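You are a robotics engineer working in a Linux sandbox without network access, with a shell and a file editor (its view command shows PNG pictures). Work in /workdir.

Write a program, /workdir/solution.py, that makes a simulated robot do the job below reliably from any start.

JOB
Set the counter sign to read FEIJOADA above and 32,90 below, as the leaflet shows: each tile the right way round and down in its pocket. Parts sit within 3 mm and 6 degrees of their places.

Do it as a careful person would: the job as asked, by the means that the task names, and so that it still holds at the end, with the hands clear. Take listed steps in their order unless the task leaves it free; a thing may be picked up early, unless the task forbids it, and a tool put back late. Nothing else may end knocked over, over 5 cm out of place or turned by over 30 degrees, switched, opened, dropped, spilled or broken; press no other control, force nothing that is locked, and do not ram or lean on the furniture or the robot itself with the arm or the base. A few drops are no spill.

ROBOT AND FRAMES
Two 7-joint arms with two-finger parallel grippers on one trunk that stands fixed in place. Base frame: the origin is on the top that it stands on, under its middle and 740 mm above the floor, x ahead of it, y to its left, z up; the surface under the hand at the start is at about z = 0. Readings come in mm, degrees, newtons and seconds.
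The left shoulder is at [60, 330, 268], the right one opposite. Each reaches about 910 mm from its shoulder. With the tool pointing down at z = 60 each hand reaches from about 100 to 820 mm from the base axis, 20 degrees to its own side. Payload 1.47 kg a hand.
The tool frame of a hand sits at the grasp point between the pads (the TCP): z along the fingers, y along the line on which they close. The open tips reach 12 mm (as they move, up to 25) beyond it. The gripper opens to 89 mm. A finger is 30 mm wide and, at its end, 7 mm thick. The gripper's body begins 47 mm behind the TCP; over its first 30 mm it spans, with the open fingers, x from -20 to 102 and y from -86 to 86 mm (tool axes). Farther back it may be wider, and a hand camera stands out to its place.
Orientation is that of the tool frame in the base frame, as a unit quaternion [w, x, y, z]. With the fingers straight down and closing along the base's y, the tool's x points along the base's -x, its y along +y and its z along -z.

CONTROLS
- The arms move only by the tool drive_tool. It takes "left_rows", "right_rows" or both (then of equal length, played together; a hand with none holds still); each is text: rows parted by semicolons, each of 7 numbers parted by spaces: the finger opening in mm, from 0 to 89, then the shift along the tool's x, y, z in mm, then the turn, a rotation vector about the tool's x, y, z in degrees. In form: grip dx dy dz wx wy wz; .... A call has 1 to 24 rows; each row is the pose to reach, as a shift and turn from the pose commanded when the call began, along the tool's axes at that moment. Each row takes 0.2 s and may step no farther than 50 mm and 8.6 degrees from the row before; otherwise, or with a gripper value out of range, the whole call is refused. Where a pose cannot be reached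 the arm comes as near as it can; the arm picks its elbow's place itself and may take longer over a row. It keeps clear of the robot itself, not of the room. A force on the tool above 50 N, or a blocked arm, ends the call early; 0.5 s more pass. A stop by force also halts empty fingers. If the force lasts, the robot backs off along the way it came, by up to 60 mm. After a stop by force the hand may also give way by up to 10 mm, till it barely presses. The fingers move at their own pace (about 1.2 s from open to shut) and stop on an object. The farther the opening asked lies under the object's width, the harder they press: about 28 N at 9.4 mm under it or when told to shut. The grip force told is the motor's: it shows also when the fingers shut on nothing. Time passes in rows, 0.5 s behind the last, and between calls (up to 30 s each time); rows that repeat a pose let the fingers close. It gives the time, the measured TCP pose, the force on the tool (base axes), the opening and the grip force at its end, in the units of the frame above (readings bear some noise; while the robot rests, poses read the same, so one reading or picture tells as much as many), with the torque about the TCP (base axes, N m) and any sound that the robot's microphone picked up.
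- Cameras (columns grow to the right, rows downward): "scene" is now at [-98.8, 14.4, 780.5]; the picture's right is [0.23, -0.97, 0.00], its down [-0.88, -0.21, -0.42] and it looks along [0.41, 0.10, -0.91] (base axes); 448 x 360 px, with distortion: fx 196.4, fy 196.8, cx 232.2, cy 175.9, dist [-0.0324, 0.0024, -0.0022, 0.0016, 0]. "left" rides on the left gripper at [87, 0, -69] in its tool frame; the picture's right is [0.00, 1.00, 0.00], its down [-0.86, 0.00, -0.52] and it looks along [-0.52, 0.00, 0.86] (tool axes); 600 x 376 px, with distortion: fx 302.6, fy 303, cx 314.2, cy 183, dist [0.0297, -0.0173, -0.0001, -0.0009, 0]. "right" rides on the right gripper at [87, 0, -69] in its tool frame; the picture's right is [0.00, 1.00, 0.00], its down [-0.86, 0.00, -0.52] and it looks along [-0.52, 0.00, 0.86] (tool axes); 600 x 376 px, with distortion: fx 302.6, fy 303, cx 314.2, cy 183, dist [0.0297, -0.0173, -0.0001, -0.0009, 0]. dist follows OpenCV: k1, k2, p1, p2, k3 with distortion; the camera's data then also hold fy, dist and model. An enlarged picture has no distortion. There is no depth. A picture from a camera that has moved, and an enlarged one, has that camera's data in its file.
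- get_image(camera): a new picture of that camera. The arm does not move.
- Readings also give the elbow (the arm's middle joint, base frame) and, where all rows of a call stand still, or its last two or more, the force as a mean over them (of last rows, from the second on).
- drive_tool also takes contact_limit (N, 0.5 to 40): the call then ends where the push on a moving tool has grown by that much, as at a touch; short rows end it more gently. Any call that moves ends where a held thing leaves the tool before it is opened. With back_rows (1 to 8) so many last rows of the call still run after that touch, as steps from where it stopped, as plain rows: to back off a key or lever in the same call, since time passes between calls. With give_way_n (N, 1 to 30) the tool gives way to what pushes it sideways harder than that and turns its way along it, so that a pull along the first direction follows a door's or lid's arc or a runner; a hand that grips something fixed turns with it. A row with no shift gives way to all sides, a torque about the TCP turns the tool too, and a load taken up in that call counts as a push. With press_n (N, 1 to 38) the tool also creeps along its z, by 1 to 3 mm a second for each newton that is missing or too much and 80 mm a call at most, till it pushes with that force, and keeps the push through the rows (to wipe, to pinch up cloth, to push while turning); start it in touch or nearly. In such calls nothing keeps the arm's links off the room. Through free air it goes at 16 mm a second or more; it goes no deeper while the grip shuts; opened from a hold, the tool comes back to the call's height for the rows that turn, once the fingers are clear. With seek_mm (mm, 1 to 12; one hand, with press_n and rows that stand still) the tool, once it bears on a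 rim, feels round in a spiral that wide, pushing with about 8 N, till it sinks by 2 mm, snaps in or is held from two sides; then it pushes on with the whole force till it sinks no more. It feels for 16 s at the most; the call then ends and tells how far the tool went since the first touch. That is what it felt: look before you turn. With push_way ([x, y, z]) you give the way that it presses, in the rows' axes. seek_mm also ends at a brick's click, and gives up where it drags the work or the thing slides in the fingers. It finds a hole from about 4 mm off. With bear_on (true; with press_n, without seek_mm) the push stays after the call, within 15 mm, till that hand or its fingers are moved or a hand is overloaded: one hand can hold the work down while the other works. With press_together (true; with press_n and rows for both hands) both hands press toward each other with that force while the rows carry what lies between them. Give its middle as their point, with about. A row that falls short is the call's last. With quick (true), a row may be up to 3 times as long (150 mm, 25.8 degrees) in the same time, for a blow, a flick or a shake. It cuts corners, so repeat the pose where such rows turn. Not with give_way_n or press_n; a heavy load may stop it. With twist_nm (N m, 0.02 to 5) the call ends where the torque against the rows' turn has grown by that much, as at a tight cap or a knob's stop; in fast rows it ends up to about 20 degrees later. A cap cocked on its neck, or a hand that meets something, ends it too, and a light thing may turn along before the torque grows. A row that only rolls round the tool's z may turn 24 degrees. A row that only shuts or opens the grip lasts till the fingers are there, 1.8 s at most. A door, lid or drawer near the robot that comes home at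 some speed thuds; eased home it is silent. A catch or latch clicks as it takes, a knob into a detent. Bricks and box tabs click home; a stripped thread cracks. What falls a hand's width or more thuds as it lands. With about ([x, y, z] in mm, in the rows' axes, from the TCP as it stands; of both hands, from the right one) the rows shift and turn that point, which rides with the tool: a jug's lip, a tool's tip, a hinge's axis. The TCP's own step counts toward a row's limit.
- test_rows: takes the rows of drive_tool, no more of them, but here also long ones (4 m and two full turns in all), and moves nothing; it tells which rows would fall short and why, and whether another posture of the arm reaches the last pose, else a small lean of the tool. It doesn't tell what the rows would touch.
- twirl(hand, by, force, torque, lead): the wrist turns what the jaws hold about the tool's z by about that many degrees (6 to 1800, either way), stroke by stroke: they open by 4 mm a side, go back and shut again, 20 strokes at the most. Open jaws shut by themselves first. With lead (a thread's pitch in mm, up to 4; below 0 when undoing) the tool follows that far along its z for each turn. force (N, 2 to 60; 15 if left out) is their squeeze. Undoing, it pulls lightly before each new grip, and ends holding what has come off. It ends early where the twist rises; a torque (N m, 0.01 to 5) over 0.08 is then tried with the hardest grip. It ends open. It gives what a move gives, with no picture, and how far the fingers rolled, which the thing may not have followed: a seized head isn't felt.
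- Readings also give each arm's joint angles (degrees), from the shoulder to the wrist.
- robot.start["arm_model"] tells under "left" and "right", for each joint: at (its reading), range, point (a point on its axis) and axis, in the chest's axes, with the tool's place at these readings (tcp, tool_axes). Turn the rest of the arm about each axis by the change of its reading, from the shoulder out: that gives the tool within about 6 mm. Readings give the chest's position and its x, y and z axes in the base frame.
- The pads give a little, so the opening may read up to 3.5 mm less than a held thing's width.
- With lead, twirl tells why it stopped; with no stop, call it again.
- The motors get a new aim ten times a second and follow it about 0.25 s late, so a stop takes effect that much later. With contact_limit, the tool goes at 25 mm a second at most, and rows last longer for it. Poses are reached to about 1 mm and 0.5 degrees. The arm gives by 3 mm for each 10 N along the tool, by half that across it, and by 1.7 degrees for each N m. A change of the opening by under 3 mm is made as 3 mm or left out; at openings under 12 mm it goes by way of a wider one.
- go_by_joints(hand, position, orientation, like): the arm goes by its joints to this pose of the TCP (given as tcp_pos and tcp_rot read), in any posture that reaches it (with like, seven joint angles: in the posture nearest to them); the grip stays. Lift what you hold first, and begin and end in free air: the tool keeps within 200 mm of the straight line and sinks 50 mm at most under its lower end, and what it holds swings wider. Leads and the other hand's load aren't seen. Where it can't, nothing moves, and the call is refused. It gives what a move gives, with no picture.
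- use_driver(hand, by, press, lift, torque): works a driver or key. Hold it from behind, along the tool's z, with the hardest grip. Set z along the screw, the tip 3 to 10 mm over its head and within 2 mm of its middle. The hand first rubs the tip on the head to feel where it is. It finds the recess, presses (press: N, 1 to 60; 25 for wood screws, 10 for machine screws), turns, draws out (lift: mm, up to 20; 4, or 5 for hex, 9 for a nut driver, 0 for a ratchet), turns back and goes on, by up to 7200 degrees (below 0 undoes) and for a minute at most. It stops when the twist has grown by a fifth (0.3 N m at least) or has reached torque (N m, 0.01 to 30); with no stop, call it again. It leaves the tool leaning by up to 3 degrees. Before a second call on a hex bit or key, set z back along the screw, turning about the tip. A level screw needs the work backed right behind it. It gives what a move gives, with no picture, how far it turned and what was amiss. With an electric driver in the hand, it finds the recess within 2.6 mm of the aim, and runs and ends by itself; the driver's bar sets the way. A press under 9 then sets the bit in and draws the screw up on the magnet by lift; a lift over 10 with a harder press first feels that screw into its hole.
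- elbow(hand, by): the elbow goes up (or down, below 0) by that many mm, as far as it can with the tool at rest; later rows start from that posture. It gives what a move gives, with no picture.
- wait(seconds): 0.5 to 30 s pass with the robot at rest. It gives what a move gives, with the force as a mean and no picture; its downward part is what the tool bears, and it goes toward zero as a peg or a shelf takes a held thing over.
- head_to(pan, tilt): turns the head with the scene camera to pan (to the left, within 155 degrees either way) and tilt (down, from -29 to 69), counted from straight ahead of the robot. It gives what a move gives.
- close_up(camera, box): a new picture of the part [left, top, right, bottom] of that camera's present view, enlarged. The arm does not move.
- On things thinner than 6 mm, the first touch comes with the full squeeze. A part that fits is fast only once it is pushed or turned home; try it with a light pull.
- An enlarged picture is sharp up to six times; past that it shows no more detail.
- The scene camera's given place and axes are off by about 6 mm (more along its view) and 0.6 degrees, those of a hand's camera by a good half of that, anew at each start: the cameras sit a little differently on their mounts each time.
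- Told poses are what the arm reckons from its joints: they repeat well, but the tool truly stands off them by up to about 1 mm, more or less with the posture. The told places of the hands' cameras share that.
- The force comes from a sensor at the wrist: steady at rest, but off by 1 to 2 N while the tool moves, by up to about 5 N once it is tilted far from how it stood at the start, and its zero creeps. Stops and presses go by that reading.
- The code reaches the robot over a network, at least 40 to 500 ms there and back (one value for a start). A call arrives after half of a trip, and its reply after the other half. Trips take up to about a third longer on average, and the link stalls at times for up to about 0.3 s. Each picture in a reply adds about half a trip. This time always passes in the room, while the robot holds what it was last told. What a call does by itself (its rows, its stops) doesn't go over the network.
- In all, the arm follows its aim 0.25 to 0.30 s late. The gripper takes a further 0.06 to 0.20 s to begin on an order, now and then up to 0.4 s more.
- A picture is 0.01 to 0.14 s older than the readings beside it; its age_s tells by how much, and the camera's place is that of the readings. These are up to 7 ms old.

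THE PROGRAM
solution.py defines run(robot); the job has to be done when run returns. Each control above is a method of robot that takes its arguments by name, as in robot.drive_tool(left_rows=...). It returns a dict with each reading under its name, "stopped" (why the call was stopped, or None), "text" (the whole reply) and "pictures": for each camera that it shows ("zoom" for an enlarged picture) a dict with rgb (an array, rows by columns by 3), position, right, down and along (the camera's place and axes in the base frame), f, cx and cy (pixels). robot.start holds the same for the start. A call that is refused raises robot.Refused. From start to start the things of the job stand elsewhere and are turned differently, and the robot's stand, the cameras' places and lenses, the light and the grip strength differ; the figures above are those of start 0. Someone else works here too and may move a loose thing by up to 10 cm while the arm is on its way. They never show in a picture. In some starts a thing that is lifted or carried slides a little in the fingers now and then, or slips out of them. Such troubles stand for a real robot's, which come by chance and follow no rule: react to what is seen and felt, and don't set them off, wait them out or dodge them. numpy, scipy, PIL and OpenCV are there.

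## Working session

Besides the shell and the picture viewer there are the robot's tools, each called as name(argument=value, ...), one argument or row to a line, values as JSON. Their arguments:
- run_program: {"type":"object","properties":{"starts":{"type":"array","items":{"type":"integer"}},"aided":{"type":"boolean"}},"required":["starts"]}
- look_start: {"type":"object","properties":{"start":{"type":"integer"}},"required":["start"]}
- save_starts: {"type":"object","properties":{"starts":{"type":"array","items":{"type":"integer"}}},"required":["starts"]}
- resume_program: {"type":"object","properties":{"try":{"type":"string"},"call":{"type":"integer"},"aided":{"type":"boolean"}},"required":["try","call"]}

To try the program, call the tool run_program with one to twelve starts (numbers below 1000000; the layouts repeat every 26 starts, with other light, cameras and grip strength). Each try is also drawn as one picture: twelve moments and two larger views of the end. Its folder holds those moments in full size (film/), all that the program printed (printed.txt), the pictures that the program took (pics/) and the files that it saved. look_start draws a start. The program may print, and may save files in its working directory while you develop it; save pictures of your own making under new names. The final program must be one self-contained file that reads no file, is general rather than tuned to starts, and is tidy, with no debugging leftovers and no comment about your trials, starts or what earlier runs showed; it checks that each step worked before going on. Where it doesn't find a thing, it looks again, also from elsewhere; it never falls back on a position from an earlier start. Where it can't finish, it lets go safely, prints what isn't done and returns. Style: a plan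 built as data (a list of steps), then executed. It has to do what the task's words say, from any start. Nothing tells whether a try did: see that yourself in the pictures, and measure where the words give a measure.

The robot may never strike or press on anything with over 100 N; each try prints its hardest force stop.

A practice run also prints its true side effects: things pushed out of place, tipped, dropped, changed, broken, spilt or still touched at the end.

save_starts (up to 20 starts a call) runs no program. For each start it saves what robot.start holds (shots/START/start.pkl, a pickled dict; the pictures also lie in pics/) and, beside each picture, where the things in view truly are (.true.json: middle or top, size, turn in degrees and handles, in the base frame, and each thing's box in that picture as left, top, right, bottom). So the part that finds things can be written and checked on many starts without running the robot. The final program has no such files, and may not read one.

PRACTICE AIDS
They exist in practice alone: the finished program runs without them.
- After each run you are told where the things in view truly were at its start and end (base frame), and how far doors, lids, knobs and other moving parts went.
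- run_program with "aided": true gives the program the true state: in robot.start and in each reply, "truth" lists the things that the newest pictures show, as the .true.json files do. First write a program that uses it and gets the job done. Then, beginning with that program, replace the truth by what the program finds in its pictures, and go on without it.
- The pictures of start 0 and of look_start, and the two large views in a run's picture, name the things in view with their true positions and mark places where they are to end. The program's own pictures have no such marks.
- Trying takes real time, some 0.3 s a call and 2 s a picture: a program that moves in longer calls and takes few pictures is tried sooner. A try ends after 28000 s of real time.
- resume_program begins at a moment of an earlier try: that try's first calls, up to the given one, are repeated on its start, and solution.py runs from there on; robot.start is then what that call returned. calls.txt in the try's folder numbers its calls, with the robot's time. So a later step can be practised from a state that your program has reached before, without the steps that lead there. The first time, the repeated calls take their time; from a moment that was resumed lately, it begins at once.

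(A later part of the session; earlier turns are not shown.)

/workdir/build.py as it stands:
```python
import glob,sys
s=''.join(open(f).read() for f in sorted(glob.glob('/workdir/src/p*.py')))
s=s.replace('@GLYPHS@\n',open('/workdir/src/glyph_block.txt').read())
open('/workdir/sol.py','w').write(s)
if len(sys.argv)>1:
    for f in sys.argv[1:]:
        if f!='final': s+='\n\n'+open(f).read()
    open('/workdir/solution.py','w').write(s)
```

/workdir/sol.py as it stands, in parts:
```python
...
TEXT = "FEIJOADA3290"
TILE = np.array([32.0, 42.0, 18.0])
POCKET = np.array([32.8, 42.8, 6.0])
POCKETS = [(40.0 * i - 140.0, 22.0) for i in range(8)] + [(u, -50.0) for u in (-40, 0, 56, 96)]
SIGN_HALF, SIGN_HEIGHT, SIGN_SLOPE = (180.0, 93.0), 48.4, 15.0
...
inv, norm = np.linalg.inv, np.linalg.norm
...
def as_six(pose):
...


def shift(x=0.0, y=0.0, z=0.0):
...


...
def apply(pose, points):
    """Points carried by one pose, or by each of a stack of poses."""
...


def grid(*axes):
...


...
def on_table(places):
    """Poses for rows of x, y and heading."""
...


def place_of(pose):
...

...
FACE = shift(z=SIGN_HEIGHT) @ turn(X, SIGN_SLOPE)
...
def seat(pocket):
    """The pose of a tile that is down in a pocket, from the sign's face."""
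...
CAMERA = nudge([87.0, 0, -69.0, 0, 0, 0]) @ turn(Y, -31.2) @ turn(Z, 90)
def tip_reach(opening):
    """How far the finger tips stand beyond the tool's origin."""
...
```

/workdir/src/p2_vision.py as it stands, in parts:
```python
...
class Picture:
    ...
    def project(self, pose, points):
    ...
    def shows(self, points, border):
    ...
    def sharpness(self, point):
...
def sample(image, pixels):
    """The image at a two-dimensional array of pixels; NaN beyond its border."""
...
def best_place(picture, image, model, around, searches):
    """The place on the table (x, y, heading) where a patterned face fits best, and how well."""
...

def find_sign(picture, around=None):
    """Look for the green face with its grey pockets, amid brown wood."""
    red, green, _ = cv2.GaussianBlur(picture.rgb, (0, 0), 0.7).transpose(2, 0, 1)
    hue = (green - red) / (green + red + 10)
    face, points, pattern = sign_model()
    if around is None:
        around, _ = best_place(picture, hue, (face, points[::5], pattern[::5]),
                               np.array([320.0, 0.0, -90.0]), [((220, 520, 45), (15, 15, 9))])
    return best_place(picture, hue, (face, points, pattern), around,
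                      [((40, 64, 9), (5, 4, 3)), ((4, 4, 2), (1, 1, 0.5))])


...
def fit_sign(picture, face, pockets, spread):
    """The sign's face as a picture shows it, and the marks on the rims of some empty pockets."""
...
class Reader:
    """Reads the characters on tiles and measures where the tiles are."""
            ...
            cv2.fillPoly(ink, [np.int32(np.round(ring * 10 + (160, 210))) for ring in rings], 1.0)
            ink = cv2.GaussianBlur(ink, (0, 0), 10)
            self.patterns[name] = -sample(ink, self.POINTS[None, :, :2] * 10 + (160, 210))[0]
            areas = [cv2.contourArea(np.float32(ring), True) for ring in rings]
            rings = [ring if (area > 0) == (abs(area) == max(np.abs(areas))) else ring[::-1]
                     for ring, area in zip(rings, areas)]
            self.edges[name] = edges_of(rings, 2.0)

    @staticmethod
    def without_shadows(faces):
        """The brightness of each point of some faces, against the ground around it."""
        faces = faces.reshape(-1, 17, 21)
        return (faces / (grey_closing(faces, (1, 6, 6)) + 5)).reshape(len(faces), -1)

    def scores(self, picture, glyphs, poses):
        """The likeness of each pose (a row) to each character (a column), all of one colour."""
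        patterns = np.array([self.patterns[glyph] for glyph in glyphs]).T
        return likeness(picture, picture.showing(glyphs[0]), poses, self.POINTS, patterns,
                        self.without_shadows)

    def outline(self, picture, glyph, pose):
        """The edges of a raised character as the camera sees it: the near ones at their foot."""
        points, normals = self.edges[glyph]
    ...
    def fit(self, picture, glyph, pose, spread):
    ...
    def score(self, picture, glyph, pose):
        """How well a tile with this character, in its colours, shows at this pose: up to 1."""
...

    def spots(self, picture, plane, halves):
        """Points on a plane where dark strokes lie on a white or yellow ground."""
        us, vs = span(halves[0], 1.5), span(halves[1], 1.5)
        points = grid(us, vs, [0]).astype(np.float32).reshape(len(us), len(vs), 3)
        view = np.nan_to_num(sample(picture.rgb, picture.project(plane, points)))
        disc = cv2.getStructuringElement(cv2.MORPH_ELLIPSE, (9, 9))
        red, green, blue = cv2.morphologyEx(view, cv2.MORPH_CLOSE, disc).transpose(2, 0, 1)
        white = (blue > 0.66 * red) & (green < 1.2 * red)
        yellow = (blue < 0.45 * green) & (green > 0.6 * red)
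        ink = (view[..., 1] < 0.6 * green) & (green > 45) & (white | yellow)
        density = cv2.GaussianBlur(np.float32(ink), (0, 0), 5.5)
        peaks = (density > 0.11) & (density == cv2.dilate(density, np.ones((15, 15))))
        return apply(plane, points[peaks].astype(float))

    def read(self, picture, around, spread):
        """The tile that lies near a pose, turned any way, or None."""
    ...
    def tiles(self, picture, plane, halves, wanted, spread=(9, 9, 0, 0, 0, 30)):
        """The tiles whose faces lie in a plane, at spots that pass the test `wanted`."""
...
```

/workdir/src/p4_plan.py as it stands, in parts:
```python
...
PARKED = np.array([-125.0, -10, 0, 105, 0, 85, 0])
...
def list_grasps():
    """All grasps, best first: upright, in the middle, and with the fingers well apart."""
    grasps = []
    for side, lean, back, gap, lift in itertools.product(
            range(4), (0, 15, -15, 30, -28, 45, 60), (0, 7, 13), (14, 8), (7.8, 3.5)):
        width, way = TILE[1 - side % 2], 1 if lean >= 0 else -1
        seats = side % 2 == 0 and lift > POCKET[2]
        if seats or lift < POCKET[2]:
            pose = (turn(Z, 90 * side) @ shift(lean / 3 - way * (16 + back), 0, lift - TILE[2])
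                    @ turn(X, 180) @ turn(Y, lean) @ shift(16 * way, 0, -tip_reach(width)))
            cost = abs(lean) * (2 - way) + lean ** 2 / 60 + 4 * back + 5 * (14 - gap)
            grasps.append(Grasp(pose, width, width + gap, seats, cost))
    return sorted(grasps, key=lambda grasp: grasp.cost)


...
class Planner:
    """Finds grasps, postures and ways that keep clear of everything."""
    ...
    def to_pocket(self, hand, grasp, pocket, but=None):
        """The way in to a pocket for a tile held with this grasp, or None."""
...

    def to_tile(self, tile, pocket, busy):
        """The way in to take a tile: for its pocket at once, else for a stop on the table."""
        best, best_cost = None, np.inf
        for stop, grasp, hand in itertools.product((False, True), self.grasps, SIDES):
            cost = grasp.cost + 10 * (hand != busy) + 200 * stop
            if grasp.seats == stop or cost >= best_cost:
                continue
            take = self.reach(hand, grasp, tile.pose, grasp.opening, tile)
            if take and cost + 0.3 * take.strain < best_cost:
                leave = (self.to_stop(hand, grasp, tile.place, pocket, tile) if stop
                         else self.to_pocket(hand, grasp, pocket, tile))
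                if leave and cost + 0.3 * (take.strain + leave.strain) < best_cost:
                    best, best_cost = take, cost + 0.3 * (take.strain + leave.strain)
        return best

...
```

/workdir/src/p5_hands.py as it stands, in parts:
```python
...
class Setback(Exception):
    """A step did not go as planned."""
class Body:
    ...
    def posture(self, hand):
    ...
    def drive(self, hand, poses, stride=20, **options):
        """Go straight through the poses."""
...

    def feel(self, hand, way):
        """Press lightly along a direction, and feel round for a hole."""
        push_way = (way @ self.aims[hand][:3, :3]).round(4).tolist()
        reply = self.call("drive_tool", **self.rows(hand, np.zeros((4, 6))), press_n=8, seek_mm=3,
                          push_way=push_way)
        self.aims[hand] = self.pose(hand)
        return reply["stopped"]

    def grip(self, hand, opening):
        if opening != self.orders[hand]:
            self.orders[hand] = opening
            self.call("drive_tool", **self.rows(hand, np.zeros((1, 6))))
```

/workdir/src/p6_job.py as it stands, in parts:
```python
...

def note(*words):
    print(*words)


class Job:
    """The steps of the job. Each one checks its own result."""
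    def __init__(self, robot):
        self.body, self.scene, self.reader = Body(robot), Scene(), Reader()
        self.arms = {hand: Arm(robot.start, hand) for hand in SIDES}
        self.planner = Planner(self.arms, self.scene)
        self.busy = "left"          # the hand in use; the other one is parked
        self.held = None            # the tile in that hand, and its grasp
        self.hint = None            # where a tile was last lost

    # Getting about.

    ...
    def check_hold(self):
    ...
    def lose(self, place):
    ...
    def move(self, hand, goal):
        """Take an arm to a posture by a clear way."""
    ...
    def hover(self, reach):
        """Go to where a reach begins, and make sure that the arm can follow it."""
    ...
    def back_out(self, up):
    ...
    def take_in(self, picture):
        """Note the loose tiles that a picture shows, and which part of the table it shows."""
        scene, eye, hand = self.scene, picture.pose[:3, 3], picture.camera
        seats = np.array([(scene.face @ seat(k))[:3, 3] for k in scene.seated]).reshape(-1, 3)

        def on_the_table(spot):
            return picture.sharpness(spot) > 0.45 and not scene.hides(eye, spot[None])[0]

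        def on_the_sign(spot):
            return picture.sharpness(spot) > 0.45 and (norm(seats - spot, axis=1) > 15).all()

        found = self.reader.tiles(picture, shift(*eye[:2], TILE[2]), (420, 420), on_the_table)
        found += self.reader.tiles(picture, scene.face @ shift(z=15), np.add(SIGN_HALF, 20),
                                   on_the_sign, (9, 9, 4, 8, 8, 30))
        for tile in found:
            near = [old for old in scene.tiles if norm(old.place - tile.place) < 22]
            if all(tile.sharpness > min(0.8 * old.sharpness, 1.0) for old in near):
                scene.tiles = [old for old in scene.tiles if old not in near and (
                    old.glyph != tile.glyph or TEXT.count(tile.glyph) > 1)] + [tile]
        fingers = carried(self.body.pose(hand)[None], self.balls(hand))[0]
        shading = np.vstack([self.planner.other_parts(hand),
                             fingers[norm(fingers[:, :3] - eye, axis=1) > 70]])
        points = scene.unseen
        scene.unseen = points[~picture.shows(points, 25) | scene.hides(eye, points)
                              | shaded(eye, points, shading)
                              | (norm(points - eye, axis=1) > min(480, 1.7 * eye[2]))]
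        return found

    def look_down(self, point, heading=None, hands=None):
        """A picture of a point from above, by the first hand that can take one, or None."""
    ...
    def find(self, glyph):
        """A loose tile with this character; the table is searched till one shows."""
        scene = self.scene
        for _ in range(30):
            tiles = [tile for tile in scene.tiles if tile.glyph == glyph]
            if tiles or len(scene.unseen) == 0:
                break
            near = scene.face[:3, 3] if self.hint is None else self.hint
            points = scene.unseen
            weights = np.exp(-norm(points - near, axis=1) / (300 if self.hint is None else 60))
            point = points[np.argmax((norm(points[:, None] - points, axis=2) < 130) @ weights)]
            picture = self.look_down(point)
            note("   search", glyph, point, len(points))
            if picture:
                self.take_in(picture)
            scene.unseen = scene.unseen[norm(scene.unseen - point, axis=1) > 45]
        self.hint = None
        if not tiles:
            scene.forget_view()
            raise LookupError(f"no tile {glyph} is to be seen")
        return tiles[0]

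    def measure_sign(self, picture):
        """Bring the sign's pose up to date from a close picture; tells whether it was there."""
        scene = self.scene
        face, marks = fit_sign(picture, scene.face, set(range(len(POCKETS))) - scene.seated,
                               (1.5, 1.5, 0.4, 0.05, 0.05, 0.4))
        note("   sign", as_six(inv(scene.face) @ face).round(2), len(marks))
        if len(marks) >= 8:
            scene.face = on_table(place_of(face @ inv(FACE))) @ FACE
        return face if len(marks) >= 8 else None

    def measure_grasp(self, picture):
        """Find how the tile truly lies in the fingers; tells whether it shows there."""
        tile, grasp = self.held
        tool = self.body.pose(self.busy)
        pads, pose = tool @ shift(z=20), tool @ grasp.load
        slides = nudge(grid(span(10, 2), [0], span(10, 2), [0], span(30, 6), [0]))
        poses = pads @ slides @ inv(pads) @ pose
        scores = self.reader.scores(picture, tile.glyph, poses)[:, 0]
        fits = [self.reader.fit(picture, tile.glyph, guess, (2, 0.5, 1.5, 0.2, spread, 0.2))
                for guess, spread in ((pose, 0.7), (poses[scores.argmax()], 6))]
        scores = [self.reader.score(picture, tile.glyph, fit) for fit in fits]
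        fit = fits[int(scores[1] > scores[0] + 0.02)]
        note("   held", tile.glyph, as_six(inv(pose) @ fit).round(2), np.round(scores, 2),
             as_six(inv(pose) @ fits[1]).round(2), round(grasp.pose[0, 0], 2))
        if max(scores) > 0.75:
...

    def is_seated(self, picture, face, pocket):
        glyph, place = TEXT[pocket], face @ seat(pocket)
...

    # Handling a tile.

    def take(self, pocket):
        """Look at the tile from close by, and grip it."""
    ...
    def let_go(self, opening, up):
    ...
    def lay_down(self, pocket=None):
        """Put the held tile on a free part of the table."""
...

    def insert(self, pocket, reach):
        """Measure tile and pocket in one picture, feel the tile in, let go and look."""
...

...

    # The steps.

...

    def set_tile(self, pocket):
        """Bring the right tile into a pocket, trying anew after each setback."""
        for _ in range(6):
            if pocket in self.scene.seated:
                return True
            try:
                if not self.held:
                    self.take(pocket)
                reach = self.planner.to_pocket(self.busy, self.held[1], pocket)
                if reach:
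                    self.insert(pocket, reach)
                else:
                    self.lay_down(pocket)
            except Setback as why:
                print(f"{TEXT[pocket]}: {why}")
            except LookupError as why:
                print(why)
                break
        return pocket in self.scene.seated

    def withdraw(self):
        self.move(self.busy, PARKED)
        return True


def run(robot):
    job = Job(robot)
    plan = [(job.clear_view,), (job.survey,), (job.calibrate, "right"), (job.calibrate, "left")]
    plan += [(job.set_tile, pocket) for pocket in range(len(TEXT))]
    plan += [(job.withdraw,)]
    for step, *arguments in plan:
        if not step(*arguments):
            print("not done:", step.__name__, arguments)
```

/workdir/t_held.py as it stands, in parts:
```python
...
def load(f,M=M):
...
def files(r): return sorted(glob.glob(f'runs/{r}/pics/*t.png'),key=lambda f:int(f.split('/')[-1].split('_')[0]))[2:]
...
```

```bash
cd /workdir; cat t_plan.py t_held.py t_vis.py mont.py; python3 -c "
import pickle
L=pickle.load(open('layouts.pkl','rb'))
print(type(L)); 
k=list(L)[0] if isinstance(L,dict) else 0
print(L[k])
"
```

```text
from sol import *
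import pickle,time,sys
L=pickle.load(open('layouts.pkl','rb')); st=pickle.load(open('shots/0/start.pkl','rb'))
arms={h:Arm(st,h) for h in SIDES}
def scene_of(s):
    l=L[s]; sc=Scene(); sc.face=on_table(l['sign'])@FACE; sc.leaflet=on_table(l['leaflet'])
    sc.tiles=[Tile(g,shift(z=18)@on_table([x,y,w])) for g,x,y,w in l['tiles']]
    sc.unseen=np.zeros((0,3))
    return sc
def desc(g):
    lean=np.degrees(np.arcsin(g.pose[2,0])); return f'l{lean:.0f}c{g.cost:.0f}'.replace('l-0','l0').replace('l0c0','')+('s' if g.width<40 else '')
if __name__=='__main__':
  for s in map(int,sys.argv[1:]):
    sc=scene_of(s); P=Planner(arms,sc); out=[]; busy='left'; t0=time.time(); q={h:PARKED for h in SIDES}; legs=[]
    def go(h,post,balls):
        for o in SIDES:
            if o!=h and q[o] is not PARKED:
                w=P.way(o,q[o],PARKED,hand_balls(56),q[h]); q[o]=PARKED
                if w is None: out.append('NOPARK')
        w=P.way(h,q[h],post,balls,PARKED); q[h]=post
        if w is None: out.append('NOWAY')
        else: legs.append(len(w))
    for h in SIDES:
        for hd in (90,180,270):
            v=P.view(h,sc.face[:3,3],hd)
            if v is None: out.append('NOVIEW')
            else: go(h,v,hand_balls(89))
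    for k,g in enumerate(TEXT):
        t=[t for t in sc.tiles if t.glyph==g][0]; txt=g+':'
        for it in range(3):
            r=P.to_tile(t,k,busy)
            if not r: txt+=f'NONE({t.place[0]:.0f},{t.place[1]:.0f})'; break
            busy=r.hand; txt+=r.hand[0].upper()+desc(r.grasp)+(f'!{r.strain:.0f}' if r.strain>90 else ''); go(busy,r.posture,hand_balls(r.grasp.opening)); sc.tiles.remove(t)
            p=P.to_pocket(busy,r.grasp,k)
            if p: txt+=(f'/!{p.strain:.0f}' if p.strain>90 else ''); go(busy,p.posture,hand_balls(r.grasp.width,r.grasp.load)); sc.seated.add(k); break
            p=P.to_stop(busy,r.grasp,t.place,k); go(busy,p.posture,hand_balls(r.grasp.width,r.grasp.load))
            t=Tile(g,p.target); sc.tiles.append(t); txt+=f'>({t.place[0]:.0f},{t.place[1]:.0f})'
        out.append(txt)
    print(s,' '.join(out),f'{time.time()-t0:.1f}s legs {np.mean(legs):.1f} {max(legs)}',flush=True)
from sol import *
import json,glob,sys
from PIL import Image
np.set_printoptions(precision=2,suppress=True,linewidth=160)
M={'left':np.array([0.67,3.84,1.4,-0.26,-0.24,-0.04]),'right':np.array([3.83,3.83,.75,.09,.31,.02])}
def load(f,M=M):
    d=json.load(open(f[:-3]+'json')); d['rgb']=np.array(Image.open(f).convert('RGB')); h=f.split('_')[-1][:-4]
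    return Picture(d,h,M.get(h,np.zeros(6)))
def files(r): return sorted(glob.glob(f'runs/{r}/pics/*t.png'),key=lambda f:int(f.split('/')[-1].split('_')[0]))[2:]
if __name__=='__main__':
    rd=Reader(); G=[g for g in list_grasps() if g.seats and g.cost==0]; res={}
    F=files('011_start16')
    for f in F[6::2]:
        p=load(f); tool=p.told@inv(CAMERA)
        for names in ('FEIJOAD','3290'):
            sc=rd.scores(p,names,np.array([tool@g.load for g in G])); i,j=np.unravel_index(sc.argmax(),sc.shape)
            if sc.max()>.5:
                g=names[j]; pose=tool@G[i].load; q=rd.fit(p,g,pose,(3,1,3,.3,10,.3)); s=as_six(inv(pose)@q)*[1-2*i,1,1,1,1-2*i,1]
                if rd.score(p,g,q)>0: res.setdefault(g,[]).append(np.r_[s[[0,2,4]],rd.score(p,g,q)])
    for g,r in res.items(): r=np.array(r); print(' ',g,len(r),'x z pitch score',np.median(r,0),r.std(0),r[:,3].min().round(2))
    P=[load(f) for f in F[:6]]
    for ps in (P[:3],P[3:]):
        print([find_leaflet([p],np.array([605,30,-92.]),[((24,24,6),(3,3,1.5))]) for p in ps], find_leaflet(ps,np.array([605,30,-92.]),[((24,24,6),(3,3,1.5))]))
        for p in ps:
            f,m=fit_sign(p,on_table([306,50,-90])@FACE,range(12),(6,6,6,1,1,1)); print(as_six(inv(on_table([306,50,-90])@FACE)@f),len(m))
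from sol import *
import pickle,time,sys
L=pickle.load(open('layouts.pkl','rb')); rd=Reader()
for s in map(int,sys.argv[1:]):
    l=L[s]; S=pickle.load(open(l['dir']+'/shots.pkl','rb')); t0=time.time()
    pics=[Picture(p,p['cam'],np.zeros(6)) for p in S if p['tag'] in ('front','outer','scenez')]
    sc=[Picture(p,p['cam'],np.zeros(6)) for p in S if p['tag']=='scene'][0]
    sg,a=find_sign(sc); lf,b=find_leaflet(sc,sg); e=sg-l['sign']
    t1=time.time(); seen=set(); bad=[]; worst=0;wy=0; mins=1
    for p in pics:
        for t in rd.tiles(p,shift(320,0,18),(440,900),lambda s:True):
            d=[np.hypot(t.place[0]-u[1],t.place[1]-u[2]) for u in l['tiles']]; k=int(np.argmin(d)); u=l['tiles'][k]
            m=180 if t.glyph in 'IO0' else 360
            dy=(np.degrees(np.arctan2(t.pose[1,0],t.pose[0,0]))-u[3]+m/2)%m-m/2
            if d[k]>25 or u[0]!=t.glyph or abs(dy)>6: bad.append((p.data['tag'],t.glyph,u[0],t.place[:2].round().tolist(),round(dy),round(float(rd.score(p,t.glyph,t.pose)),2)))
            else: seen.add(k); worst=max(worst,d[k]); wy=max(wy,abs(dy)); mins=min(mins,rd.score(p,t.glyph,t.pose))
    print(s,'sign',e.round(1),round(a,2),'leaf',(lf-l['leaflet']-e*[1,1,0]).round(),round(b,2),'miss',[u[:3] for k,u in enumerate(l['tiles']) if k not in seen],'bad',bad,f'{worst:.0f}mm {wy:.1f}deg {mins:.2f} t {t1-t0:.1f} {time.time()-t1:.1f}',flush=True)
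import sys,cv2,numpy as np
out=sys.argv[1]; fs=sys.argv[2:]
ims=[cv2.resize(cv2.imread(f),(600,376)) for f in fs]
for im,f in zip(ims,fs): cv2.putText(im,f.split('/')[-1],(5,15),0,.5,(0,255,255),1)
while len(ims)%2: ims.append(ims[0]*0)
cv2.imwrite(out,np.vstack([np.hstack(ims[i:i+2]) for i in range(0,len(ims),2)]))
<class 'dict'>
{'dir': 'runs/009_start0', 'tiles': [('F', 427.0, -250.0, 137.0), ('E', 144.0, -142.0, 133.0), ('I', 406.0, 511.0, -89.0), ('J', 268.0, 357.0, -74.0), ('O', 204.0, -203.0, -5.0), ('D', 384.0, -382.0, -142.0), ('A', 168.0, -317.0, -77.0), ('3', 189.0, 331.0, 149.0), ('2', 316.0, -125.0, -145.0), ('9', 101.0, -251.0, -82.0), ('0', 285.0, 633.0, 93.0), ('R', 370.0, 350.0, -93.0), ('5', 285.0, 430.0, -83.0), ('A', 68.0, 422.0, -41.0), ('P', 200.0, 510.0, -100.0)], 'sign': (256.0, 100.0, -90.0), 'leaflet': (516.0, 33.0, -93.0)}
```

```bash
cd /workdir; sed -n 160,200p runs/014_start16/calls.txt | cut -c1-220; python3 mont.py view/m.png runs/014_start16/pics/{166_left,171_right,177_right,182_right,189_right,198_right}.png
```

```text
160 270.4 s drive_tool
161 272.2 s drive_tool
162 273.6 s drive_tool
163 275.2 s drive_tool
164 276.7 s drive_tool
165 277.6 s go_by_joints
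166 277.7 s test_rows
167 278.7 s wait
168 278.8 s get_image
169 280.1 s go_by_joints
170 280.1 s test_rows
171 281.1 s wait
172 281.2 s get_image
173 283.9 s drive_tool
174 285.6 s drive_tool
175 286.8 s drive_tool
176 288.4 s drive_tool
177 289.5 s go_by_joints
178 292.1 s go_by_joints
179 292.2 s test_rows
180 293.2 s wait
181 293.3 s get_image
182 295.8 s drive_tool
183 298.1 s drive_tool
184 315.5 s drive_tool
185 316.9 s drive_tool
186 318.5 s drive_tool
187 319.5 s wait
188 319.6 s get_image
189 322.8 s go_by_joints
190 322.8 s test_rows
191 323.8 s drive_tool
192 324.9 s wait
193 324.9 s get_image
194 327.6 s drive_tool
195 329.4 s drive_tool
196 330.8 s drive_tool
197 332.5 s drive_tool
198 335.5 s go_by_joints
199 335.6 s test_rows
200 336.6 s wait
```

View /workdir/view/m.png

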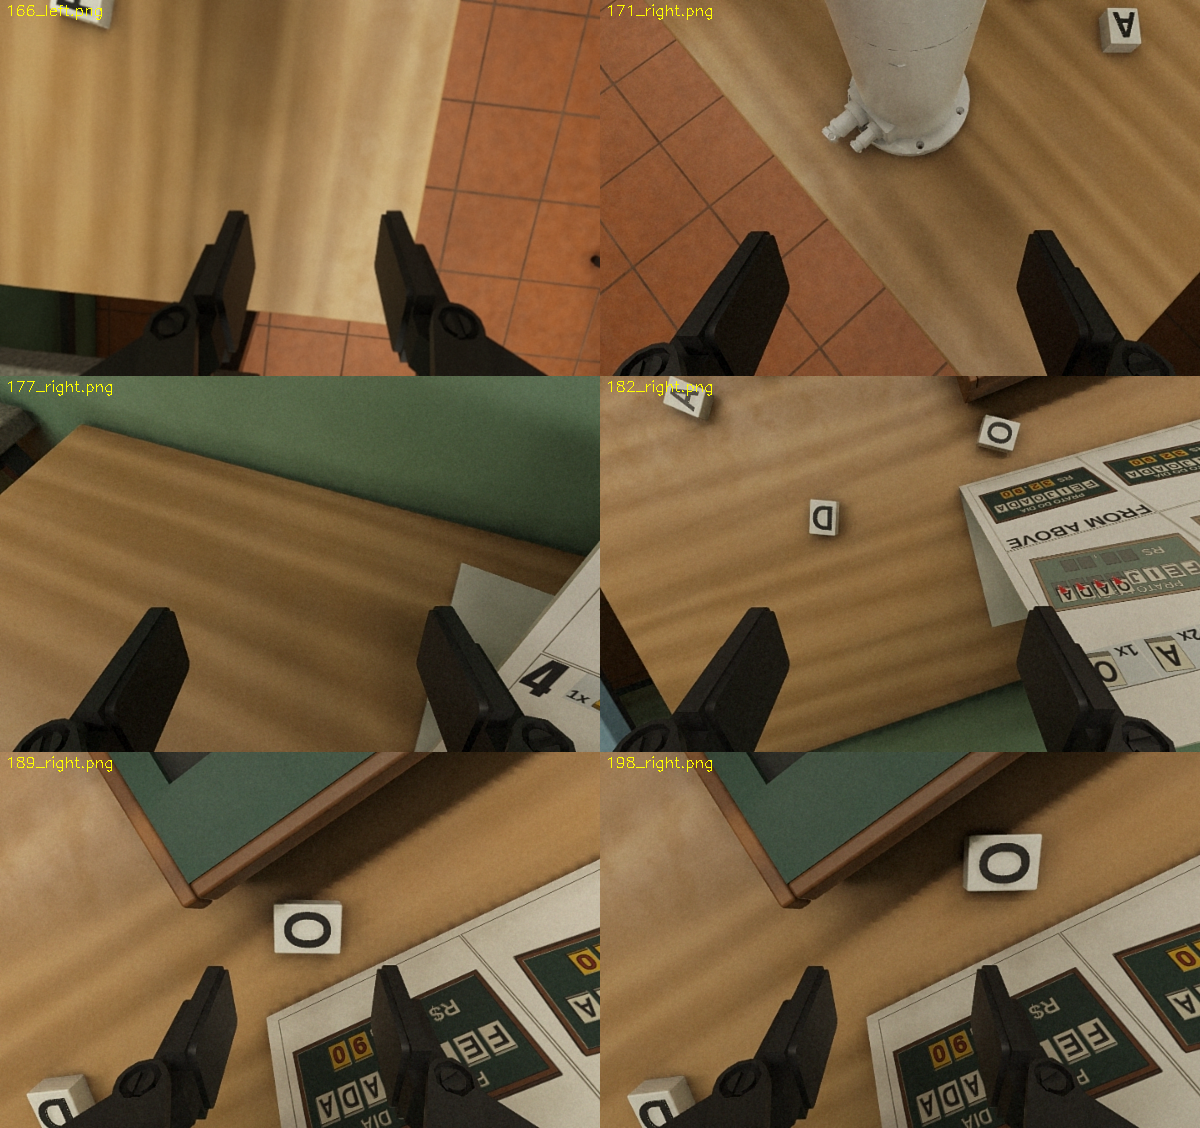

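```bash
cd /workdir; python3 build.py; cat > t_ph.py <<'EOF'
from t_held import *
M={'right':np.array([4.11,3.38,0.6,0.08,0.26,0.01]),'left':np.array([-0.15,4.49,1.8,-0.27,-0.21,-0.03])}
rd=Reader(); face=on_table([306,50,-90])@FACE
for f in files('014_start16'):
    p=load(f,M)
    for t in rd.tiles(p,face@shift(z=15),np.add(SIGN_HALF,20),lambda s:p.sharpness(s)>.45,(9,9,4,8,8,30)):
        loc=as_six(inv(face)@t.pose)
        k=np.argmin(norm(np.array(POCKETS)-loc[:2],axis=1)); real=TEXT[k]==t.glyph and norm(POCKETS[k]-loc[:2])<4 and abs(loc[2]-12)<5
        col=sample(p.rgb,p.project(t.pose,rd.POINTS[None]))[0]; pat=rd.patterns[t.glyph]
        g=col[pat>-0.05]; ink=col[pat<-0.8]
        if not real or t.glyph=='I': print(f[-13:],t.glyph,'real' if real else 'XXXX',loc.round(0),round(float(rd.score(p,t.glyph,t.pose)),2),round(t.sharpness,2),np.median(g,0),np.percentile(g[:,1],[10,90]),np.median(ink,0))
    s,sc=find_sign(p,np.array([306,50,-90.]))
    if p.sharpness(face[:3,3])>1.2 and p.shows(face[:3,3][None],0): print('    ',f[-13:],'sign',s,round(float(sc),2))
EOF
python3 t_ph.py
```

```text
025_right.png I XXXX [-107.   19.   14.   59.   -6. -164.] 0.81 0.98 [60.06 72.73 58.62] [29.18 79.07] [ 9.59 14.4   8.11]
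/040_left.png I XXXX [-145.   29.   14.   -2.  -33.    2.] 0.84 0.93 [66.44 76.88 65.02] [ 39.11 100.01] [16.71 23.22 16.94]
     /106_left.png sign [305.   52.  -89.5] 0.61
     /113_left.png sign [305.  49. -89.] 0.64
     /129_left.png sign [305.  48. -89.] 0.63
/136_left.png F XXXX [-144.   22.   10.   -1.   -0.    1.] 0.98 1.15 [195.96 191.84 167.92] [173.36 210.02] [95.24 92.21 82.95]
     /136_left.png sign [305.  51. -89.] 0.66
212_right.png I XXXX [ 51. -65.  11.  33. -45.  93.] 0.9 1.38 [53.57 66.13 52.27] [27.89 71.07] [3.85 7.1  2.47]
     212_right.png sign [305.   51.  -88.5] 0.62
221_right.png I XXXX [ -2. -61.  19.  44.  38. -78.] 0.87 1.58 [58.6  72.2  57.16] [28.14 77.  ] [5.28 8.17 3.06]
221_right.png I XXXX [ 53. -65.  10.  46.  33. -72.] 0.89 1.41 [57.91 71.04 56.62] [30.32 76.87] [4.16 7.1  2.29]
     221_right.png sign [305.   49.  -89.5] 0.66
235_right.png I XXXX [ -1. -60.  18.  38.  34. -81.] 0.92 1.7 [55.01 69.62 54.26] [28.94 74.83] [6.03 8.02 3.92]
235_right.png I XXXX [ 98. -44.  18. -11.  31. -14.] 0.87 1.46 [43.73 43.41 36.58] [22.16 72.06] [ 5.12 10.12  5.  ]
     235_right.png sign [305.  50. -90.] 0.61
241_right.png I XXXX [ -1. -60.  18.  38.  34. -82.] 0.91 1.69 [57.13 72.01 56.21] [29.86 76.61] [7.16 9.63 5.  ]
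     241_right.png sign [306.   49.  -90.5] 0.63
256_right.png I XXXX [ 54. -61.  16.  39.  32. -78.] 0.92 1.66 [57.85 71.62 56.38] [29.64 75.68] [5.88 8.84 4.19]
256_right.png I XXXX [ 93. -65.   9.  40.  31. -77.] 0.9 1.51 [56.22 69.63 54.56] [29.59 74.47] [4.89 7.48 3.02]
263_right.png I XXXX [ 54. -61.  16.  40.  32. -78.] 0.93 1.66 [61.6  76.24 60.26] [32.44 80.94] [6.54 9.53 4.31]
263_right.png I XXXX [ 93. -64.  10.  40.  30. -77.] 0.91 1.51 [61.17 75.3  59.7 ] [31.23 80.1 ] [5.01 8.   3.08]
276_right.png I XXXX [ 94. -61.  15.  33. -41.  91.] 0.92 1.65 [59.25 73.44 58.13] [31.28 79.65] [5.42 8.19 4.14]
283_right.png I XXXX [ 94. -61.  16.  40.  32. -78.] 0.92 1.66 [57.05 70.97 56.17] [28.87 76.39] [5.19 7.56 3.2 ]
     297_right.png sign [304.  49. -90.] 0.56
     303_right.png sign [306.   46.  -89.5] 0.68
     /321_left.png sign [303.   51.  -91.5] 0.52
     /329_left.png sign [305.  53. -91.] 0.63
     /343_left.png sign [304.  52. -91.] 0.46
     /350_left.png sign [305.  49. -91.] 0.55
```

```bash
cd /workdir; python3 - <<'EOF'
import re
def sub(path, old, new):
    s=open(path).read(); assert s.count(old)==1,(path,old,s.count(old)); open(path,'w').write(s.replace(old,new))

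# reader: evenness
sub('src/p2_vision.py','''    def spots(self, picture, plane, halves):''','''    def is_plain(self, picture, tile):
        """Whether the ground around a character is of one shade, unlike that around a groove."""
        ground = self.POINTS[self.patterns[tile.glyph] > -0.05]
        shades = sample(picture.green, picture.project(tile.pose, ground[None]))
        return np.percentile(shades, 10) > 0.55 * np.percentile(shades, 90)

    def spots(self, picture, plane, halves):''')

sub('src/p4_plan.py','(14, 8), (7.8, 3.5)):','(14, 8), (7.8, 3.5, 11)):')
sub('src/p4_plan.py','''            cost = abs(lean) * (2 - way) + lean ** 2 / 60 + 4 * back + 5 * (14 - gap)
''','''            cost = (abs(lean) * (2 - way) + lean ** 2 / 60 + 4 * back + 5 * (14 - gap)
                    + 150 * (lift > 8))
''')
s=open('src/p5_hands.py').read()
a=s.index('    def feel('); b=s.index('    def grip(')
open('src/p5_hands.py','w').write(s[:a]+s[b:])

J='src/p6_job.py'
sub(J,'''        found += self.reader.tiles(picture, scene.face @ shift(z=15), np.add(SIGN_HALF, 20),
                                   on_the_sign, (9, 9, 4, 8, 8, 30))
''','''        raised = self.reader.tiles(picture, scene.face @ shift(z=15), np.add(SIGN_HALF, 20),
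                                   on_the_sign, (9, 9, 4, 8, 8, 30))
        found += [tile for tile in raised if on_the_sign(tile.place)
                  and (tile.glyph != "I" or self.reader.is_plain(picture, tile))]
        note("   saw", [(t.glyph, *t.place.round().tolist()) for t in found if not any(
            o.glyph == t.glyph and norm(o.place - t.place) < 5 for o in scene.tiles)])
''')
sub(J,'(300 if self.hint is None else 60)','(130 if self.hint is None else 60)')
s=open(J).read()
a=s.index('    def insert('); b=s.index('    # The steps.')
s=s[:a]+'''    def lower(self, tool, face):
        """Lower the held tile till the tool is at its pose; where the tile meets the pocket's
        rim, try a little to each side. Tells whether it went in."""
        body, hand, axes = self.body, self.busy, face[:3, :3]

        def at(*offset):
            return shift(*(axes @ offset)) @ tool

        def standing():
            self.check_hold()
            return (body.pose(hand)[:3, 3] - tool[:3, 3]) @ axes

        if body.drive(hand, [at(0, 0, 30), at(0, 0, 11)], stride=8, contact_limit=6):
            return False
        trim = -standing()[:2]
        note("   above", standing().round(2))
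        for x, y in trim + 0.9 * np.array(TRIES):
            body.drive(hand, [at(x, y, 10)])
            for _ in range(3):
                stopped = body.drive(hand, [at(x, y, -0.5)], stride=2, contact_limit=5)
                note("   down", bool(stopped), standing().round(2), body.reading[hand + "_wrist_force"])
                if standing()[2] < 1.2:
                    return True
                if standing()[2] > POCKET[2] - 1:
                    break
        return False

    def insert(self, pocket, reach):
        """Measure tile and pocket in one picture, lower the tile in, let go and look."""
        body, scene, hand = self.body, self.scene, self.busy
        note("  insert", reach.posture.round())
        self.hover(reach)
        picture, within = body.picture(hand), inv(scene.face) @ reach.target
        if not (self.measure_grasp(picture) and self.planner.spares_sign(self.held[1])):
            self.held[1].seats = False
            raise Setback("the tile does not lie well in the fingers")
        grasp, face = self.held[1], self.measure_sign(picture)
        if face is None:
            self.locate_sign()
            raise Setback("the sign was not where it had been seen")
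        up, tool = face[:3, 2], face @ within @ grasp.pose
        if not self.lower(tool, face):
            self.back_out(up)
            raise Setback("the tile did not go down into its pocket")
        self.let_go(grasp.width + 8, up)
        picture = body.picture(hand)
        if not self.is_seated(picture, face, pocket, 2.0):
            self.lose(tool[:3, 3])
            self.take_in(picture)
            raise Setback("the tile does not sit in its pocket")
        scene.seated.add(pocket)

    def locate_sign(self, heading=180):
        """Look at the whole sign and find it anew; returns the picture, or None."""
        scene = self.scene
        picture = self.look_down(scene.face[:3, 3], heading)
        if picture:
            place, score = find_sign(picture, place_of(scene.face @ inv(FACE)), wide=True)
            note("   locate", place, score)
            if score > 0.4:
                scene.face = on_table(place) @ FACE
                self.measure_sign(picture)
                return picture
        return None

'''+s[b:]
a=s.index('    def measure_sign('); b=s.index('    def measure_grasp(')
s=s[:a]+'''    def measure_sign(self, picture):
        """The sign's face as a picture shows it, or None where it is not near its known place."""
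        scene, known = self.scene, place_of(self.scene.face @ inv(FACE))
        if (abs(find_sign(picture, known)[0] - known) > (12, 12, 5)).any():
            note("   sign gone", find_sign(picture, known), known)
            return None
        face, marks = fit_sign(picture, scene.face, set(range(len(POCKETS))) - scene.seated,
                               (1.5, 1.5, 0.4, 0.05, 0.05, 0.4))
        note("   sign", as_six(inv(scene.face) @ face).round(2), len(marks))
        if len(marks) < 8:
            return None
        scene.face = on_table(place_of(face @ inv(FACE))) @ FACE
        return face

'''+s[b:]
a=s.index('    def is_seated('); b=s.index('    # Handling a tile.')
s=s[:a]+'''    def is_seated(self, picture, face, pocket, depth):
        """Whether the right tile lies level in a pocket; `depth` is how far its height is sought."""
        glyph, place = TEXT[pocket], face @ seat(pocket)
        pose = self.reader.fit(picture, glyph, place, (3, 3, depth, 3, 3, 6))
        six, score = as_six(inv(place) @ pose), self.reader.score(picture, glyph, pose)
        note("   seated", glyph, six.round(1), round(score, 2))
        return score > 0.75 and norm(six[:2]) < 5 and six[2] < 2.5 and norm(six[3:]) < 5

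'''+s[b:]
a=s.index('    def set_tile(')
s=s[:a]+'''    def set_tile(self, pocket):
        """Bring the right tile into a pocket, trying anew after each setback."""
        for _ in range(12):
            if pocket in self.scene.seated:
                return True
            try:
                if not self.held:
                    self.take(pocket)
                reach = self.planner.to_pocket(self.busy, self.held[1], pocket)
                if reach:
                    self.insert(pocket, reach)
                else:
                    self.lay_down(pocket)
            except Setback as why:
                print(f"{TEXT[pocket]}: {why}")
            except LookupError as why:
                print(why)
                break
        self.empty_hand()
        return pocket in self.scene.seated

    def inspect(self):
        """Look over the whole sign; a tile that no view shows in its pocket counts as not set."""
        scene = self.scene
        doubtful = scene.seated - self.inspected
        for heading in (180, 120, 240):
            picture = doubtful and self.locate_sign(heading)
            if picture:
                doubtful = {k for k in doubtful if not self.is_seated(picture, scene.face, k, 0.5)}
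        if doubtful:
            self.lose(scene.face[:3, 3])
        scene.seated -= doubtful
        self.inspected = set(scene.seated)
        return len(scene.seated) == len(TEXT)

    def empty_hand(self):
        """Put down whatever is still held."""
        for _ in range(3):
            try:
                if self.held:
                    self.lay_down()
            except Setback as why:
                print(why)

    def withdraw(self):
        self.empty_hand()
        self.move(self.busy, PARKED)
        return True


def run(robot):
    job = Job(robot)
    setting = [(job.set_tile, pocket) for pocket in range(len(TEXT))] + [(job.inspect,)]
    plan = [(job.clear_view,), (job.survey,), (job.calibrate, "right"), (job.calibrate, "left")]
    plan += 2 * setting + [(job.withdraw,)]
    for step, *arguments in plan:
        if not step(*arguments):
            print("not done:", step.__name__, arguments)
    print("END", sorted(job.scene.seated), job.body.reading["clock"])
'''
s=s.replace('''        self.hint = None            # where a tile was last lost
''','''        self.hint = None            # where a tile was last lost
        self.inspected = set()      # the pockets that the last look over the sign found right
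''')
s=s.replace('''def note(*words):''','''TRIES = [(0, 0), (1, 0), (-1, 0), (0, 1), (0, -1), (1, 1), (-1, -1), (1, -1), (-1, 1)]


def note(*words):''')
open(J,'w').write(s)

sub('src/p2_vision.py','def find_sign(picture, around=None):','def find_sign(picture, around=None, wide=False):')
sub('src/p2_vision.py','''    if around is None:
        around, _ = best_place(picture, hue, (face, points[::5], pattern[::5]),
                               np.array([320.0, 0.0, -90.0]), [((220, 520, 45), (15, 15, 9))])
''','''    if around is None or wide:
        around, halves = (around, (120, 120, 45)) if wide else ((320, 0, -90), (220, 520, 45))
        around, _ = best_place(picture, hue, (face, points[::5], pattern[::5]), around,
                               [(halves, (15, 15, 9))])
''')
sub('src/p4_plan.py','''    def to_tile(self, tile, pocket, busy):''','''    @staticmethod
    def spares_sign(grasp):
        """Whether the fingers stay above the sign when the tile goes down into a pocket."""
        tips = apply(grasp.pose, grid([-15, 15], [0], [tip_reach(grasp.width)]))
        return tips[:, 2].min() > POCKET[2] - TILE[2] - 0.5

    def to_tile(self, tile, pocket, busy):''')
EOF
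python3 build.py final; cat > t_ph.py <<'EOF'
from t_held import *
import time
M={'right':np.array([4.11,3.38,0.6,0.08,0.26,0.01]),'left':np.array([-0.15,4.49,1.8,-0.27,-0.21,-0.03])}
face=on_table([306,50,-90])@FACE
for f in files('014_start16'):
    p=load(f,M); tool=p.told@inv(CAMERA); loc=apply(inv(face),tool[:3,3])
    if abs(loc[0])<170 and abs(loc[1])<90:
        t=time.time(); s,sc=find_sign(p,np.array([306,50,-90.])); t=time.time()-t
        print(f[-13:],loc.round(),'sign',s,round(float(sc),2),round(t,2),find_sign(p,np.array([306,130,-90.]))[0],find_sign(p,np.array([306,130,-90.]),True)[0])
print([Planner.spares_sign(g) for g in list_grasps() if g.seats].count(False))
EOF
python3 t_ph.py
```

```text
017_right.png [  5.  49. 185.] sign [306.  50. -90.] 0.88 0.29 [305.  62. -90.] [306.  50. -90.]
021_right.png [ -2.  54. 183.] sign [305.  51. -90.] 0.92 0.18 [303.   62.  -91.5] [305.  51. -90.]
025_right.png [ -8.  48. 185.] sign [306.  48. -90.] 0.88 0.18 [305.  62. -90.] [306.  48. -90.]
/033_left.png [  6.  49. 185.] sign [304.  50. -90.] 0.88 0.18 [303.  62. -91.] [304.  50. -90.]
/037_left.png [ -0.  54. 182.] sign [305.  48. -90.] 0.92 0.17 [303.   62.  -91.5] [305.  48. -90.]
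/040_left.png [ -6.  48. 185.] sign [305.   50.  -90.5] 0.87 0.18 [305.   62.  -90.5] [305.   50.  -90.5]
/056_left.png [-141.   21.  102.] sign [303.   52.  -91.5] 0.57 0.21 [306.  89. -90.] [303.   52.  -91.5]
/063_left.png [-140.   21.  101.] sign [307.   52.  -88.5] 0.59 0.28 [306.  62. -90.] [307.   52.  -88.5]
/079_left.png [-100.   22.  102.] sign [305.  49. -90.] 0.59 0.22 [305.   92.  -89.5] [305.  49. -90.]
/086_left.png [-101.   21.  101.] sign [305.   50.  -89.5] 0.63 0.25 [305.   62.  -90.5] [305.   50.  -89.5]
/106_left.png [-60.  22. 102.] sign [305.   52.  -89.5] 0.61 0.3 [306.  62. -90.] [305.   52.  -89.5]
/113_left.png [-60.  21. 101.] sign [305.  49. -89.] 0.64 0.2 [304.  62. -90.] [305.  49. -89.]
/129_left.png [-20.  22. 102.] sign [305.  48. -89.] 0.63 0.2 [304.  66. -89.] [305.  48. -89.]
/136_left.png [-20.  22. 101.] sign [305.  51. -89.] 0.66 0.2 [305.  62. -90.] [305.  51. -89.]
212_right.png [ 34.  23. 104.] sign [305.   51.  -88.5] 0.62 0.19 [303.  146.  -88.5] [305.   51.  -88.5]
221_right.png [ 34.  18. 101.] sign [305.   49.  -89.5] 0.66 0.21 [305.   63.  -89.5] [305.   49.  -89.5]
235_right.png [ 62.  23. 102.] sign [305.  50. -90.] 0.61 0.21 [305.  64. -90.] [305.  50. -90.]
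241_right.png [ 62.  23. 101.] sign [306.   49.  -90.5] 0.63 0.2 [305.  62. -92.] [306.   49.  -90.5]
256_right.png [103.  22. 101.] sign [304.   49.  -89.5] 0.58 0.2 [304.  62. -89.] [304.   49.  -89.5]
263_right.png [102.  22. 101.] sign [305.  51. -90.] 0.61 0.22 [306.  62. -92.] [305.  51. -90.]
276_right.png [142.  22. 102.] sign [305.  47. -90.] 0.55 0.23 [305.  62. -91.] [303.   49.  -88.5]
283_right.png [143.  23. 101.] sign [306.   47.  -90.5] 0.57 0.21 [305.  62. -91.] [306.   47.  -90.5]
297_right.png [-38. -50. 102.] sign [304.  49. -90.] 0.56 0.18 [304.   62.  -89.5] [304.  49. -90.]
303_right.png [-39. -49. 102.] sign [306.   46.  -89.5] 0.68 0.18 [305.  62. -89.] [306.   51.  -89.5]
/321_left.png [  1. -51. 102.] sign [303.   51.  -91.5] 0.52 0.19 [304.  89. -92.] [303.   51.  -91.5]
/329_left.png [ -2. -50. 101.] sign [305.  53. -91.] 0.63 0.19 [305.  62. -90.] [305.  53. -91.]
/343_left.png [ 44. -50. 103.] sign [304.  52. -91.] 0.46 0.18 [305.   67.  -91.5] [304.  52. -91.]
/350_left.png [ 41. -51. 100.] sign [305.  49. -91.] 0.55 0.16 [305.  62. -90.] [305.  49. -91.]
/366_left.png [ 97. -50. 101.] sign [304.  50. -91.] 0.55 0.17 [304.  64. -91.] [304.  50. -91.]
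/374_left.png [ 98. -51. 101.] sign [304.  49. -90.] 0.61 0.21 [304.   63.  -89.5] [304.  49. -90.]
0
```

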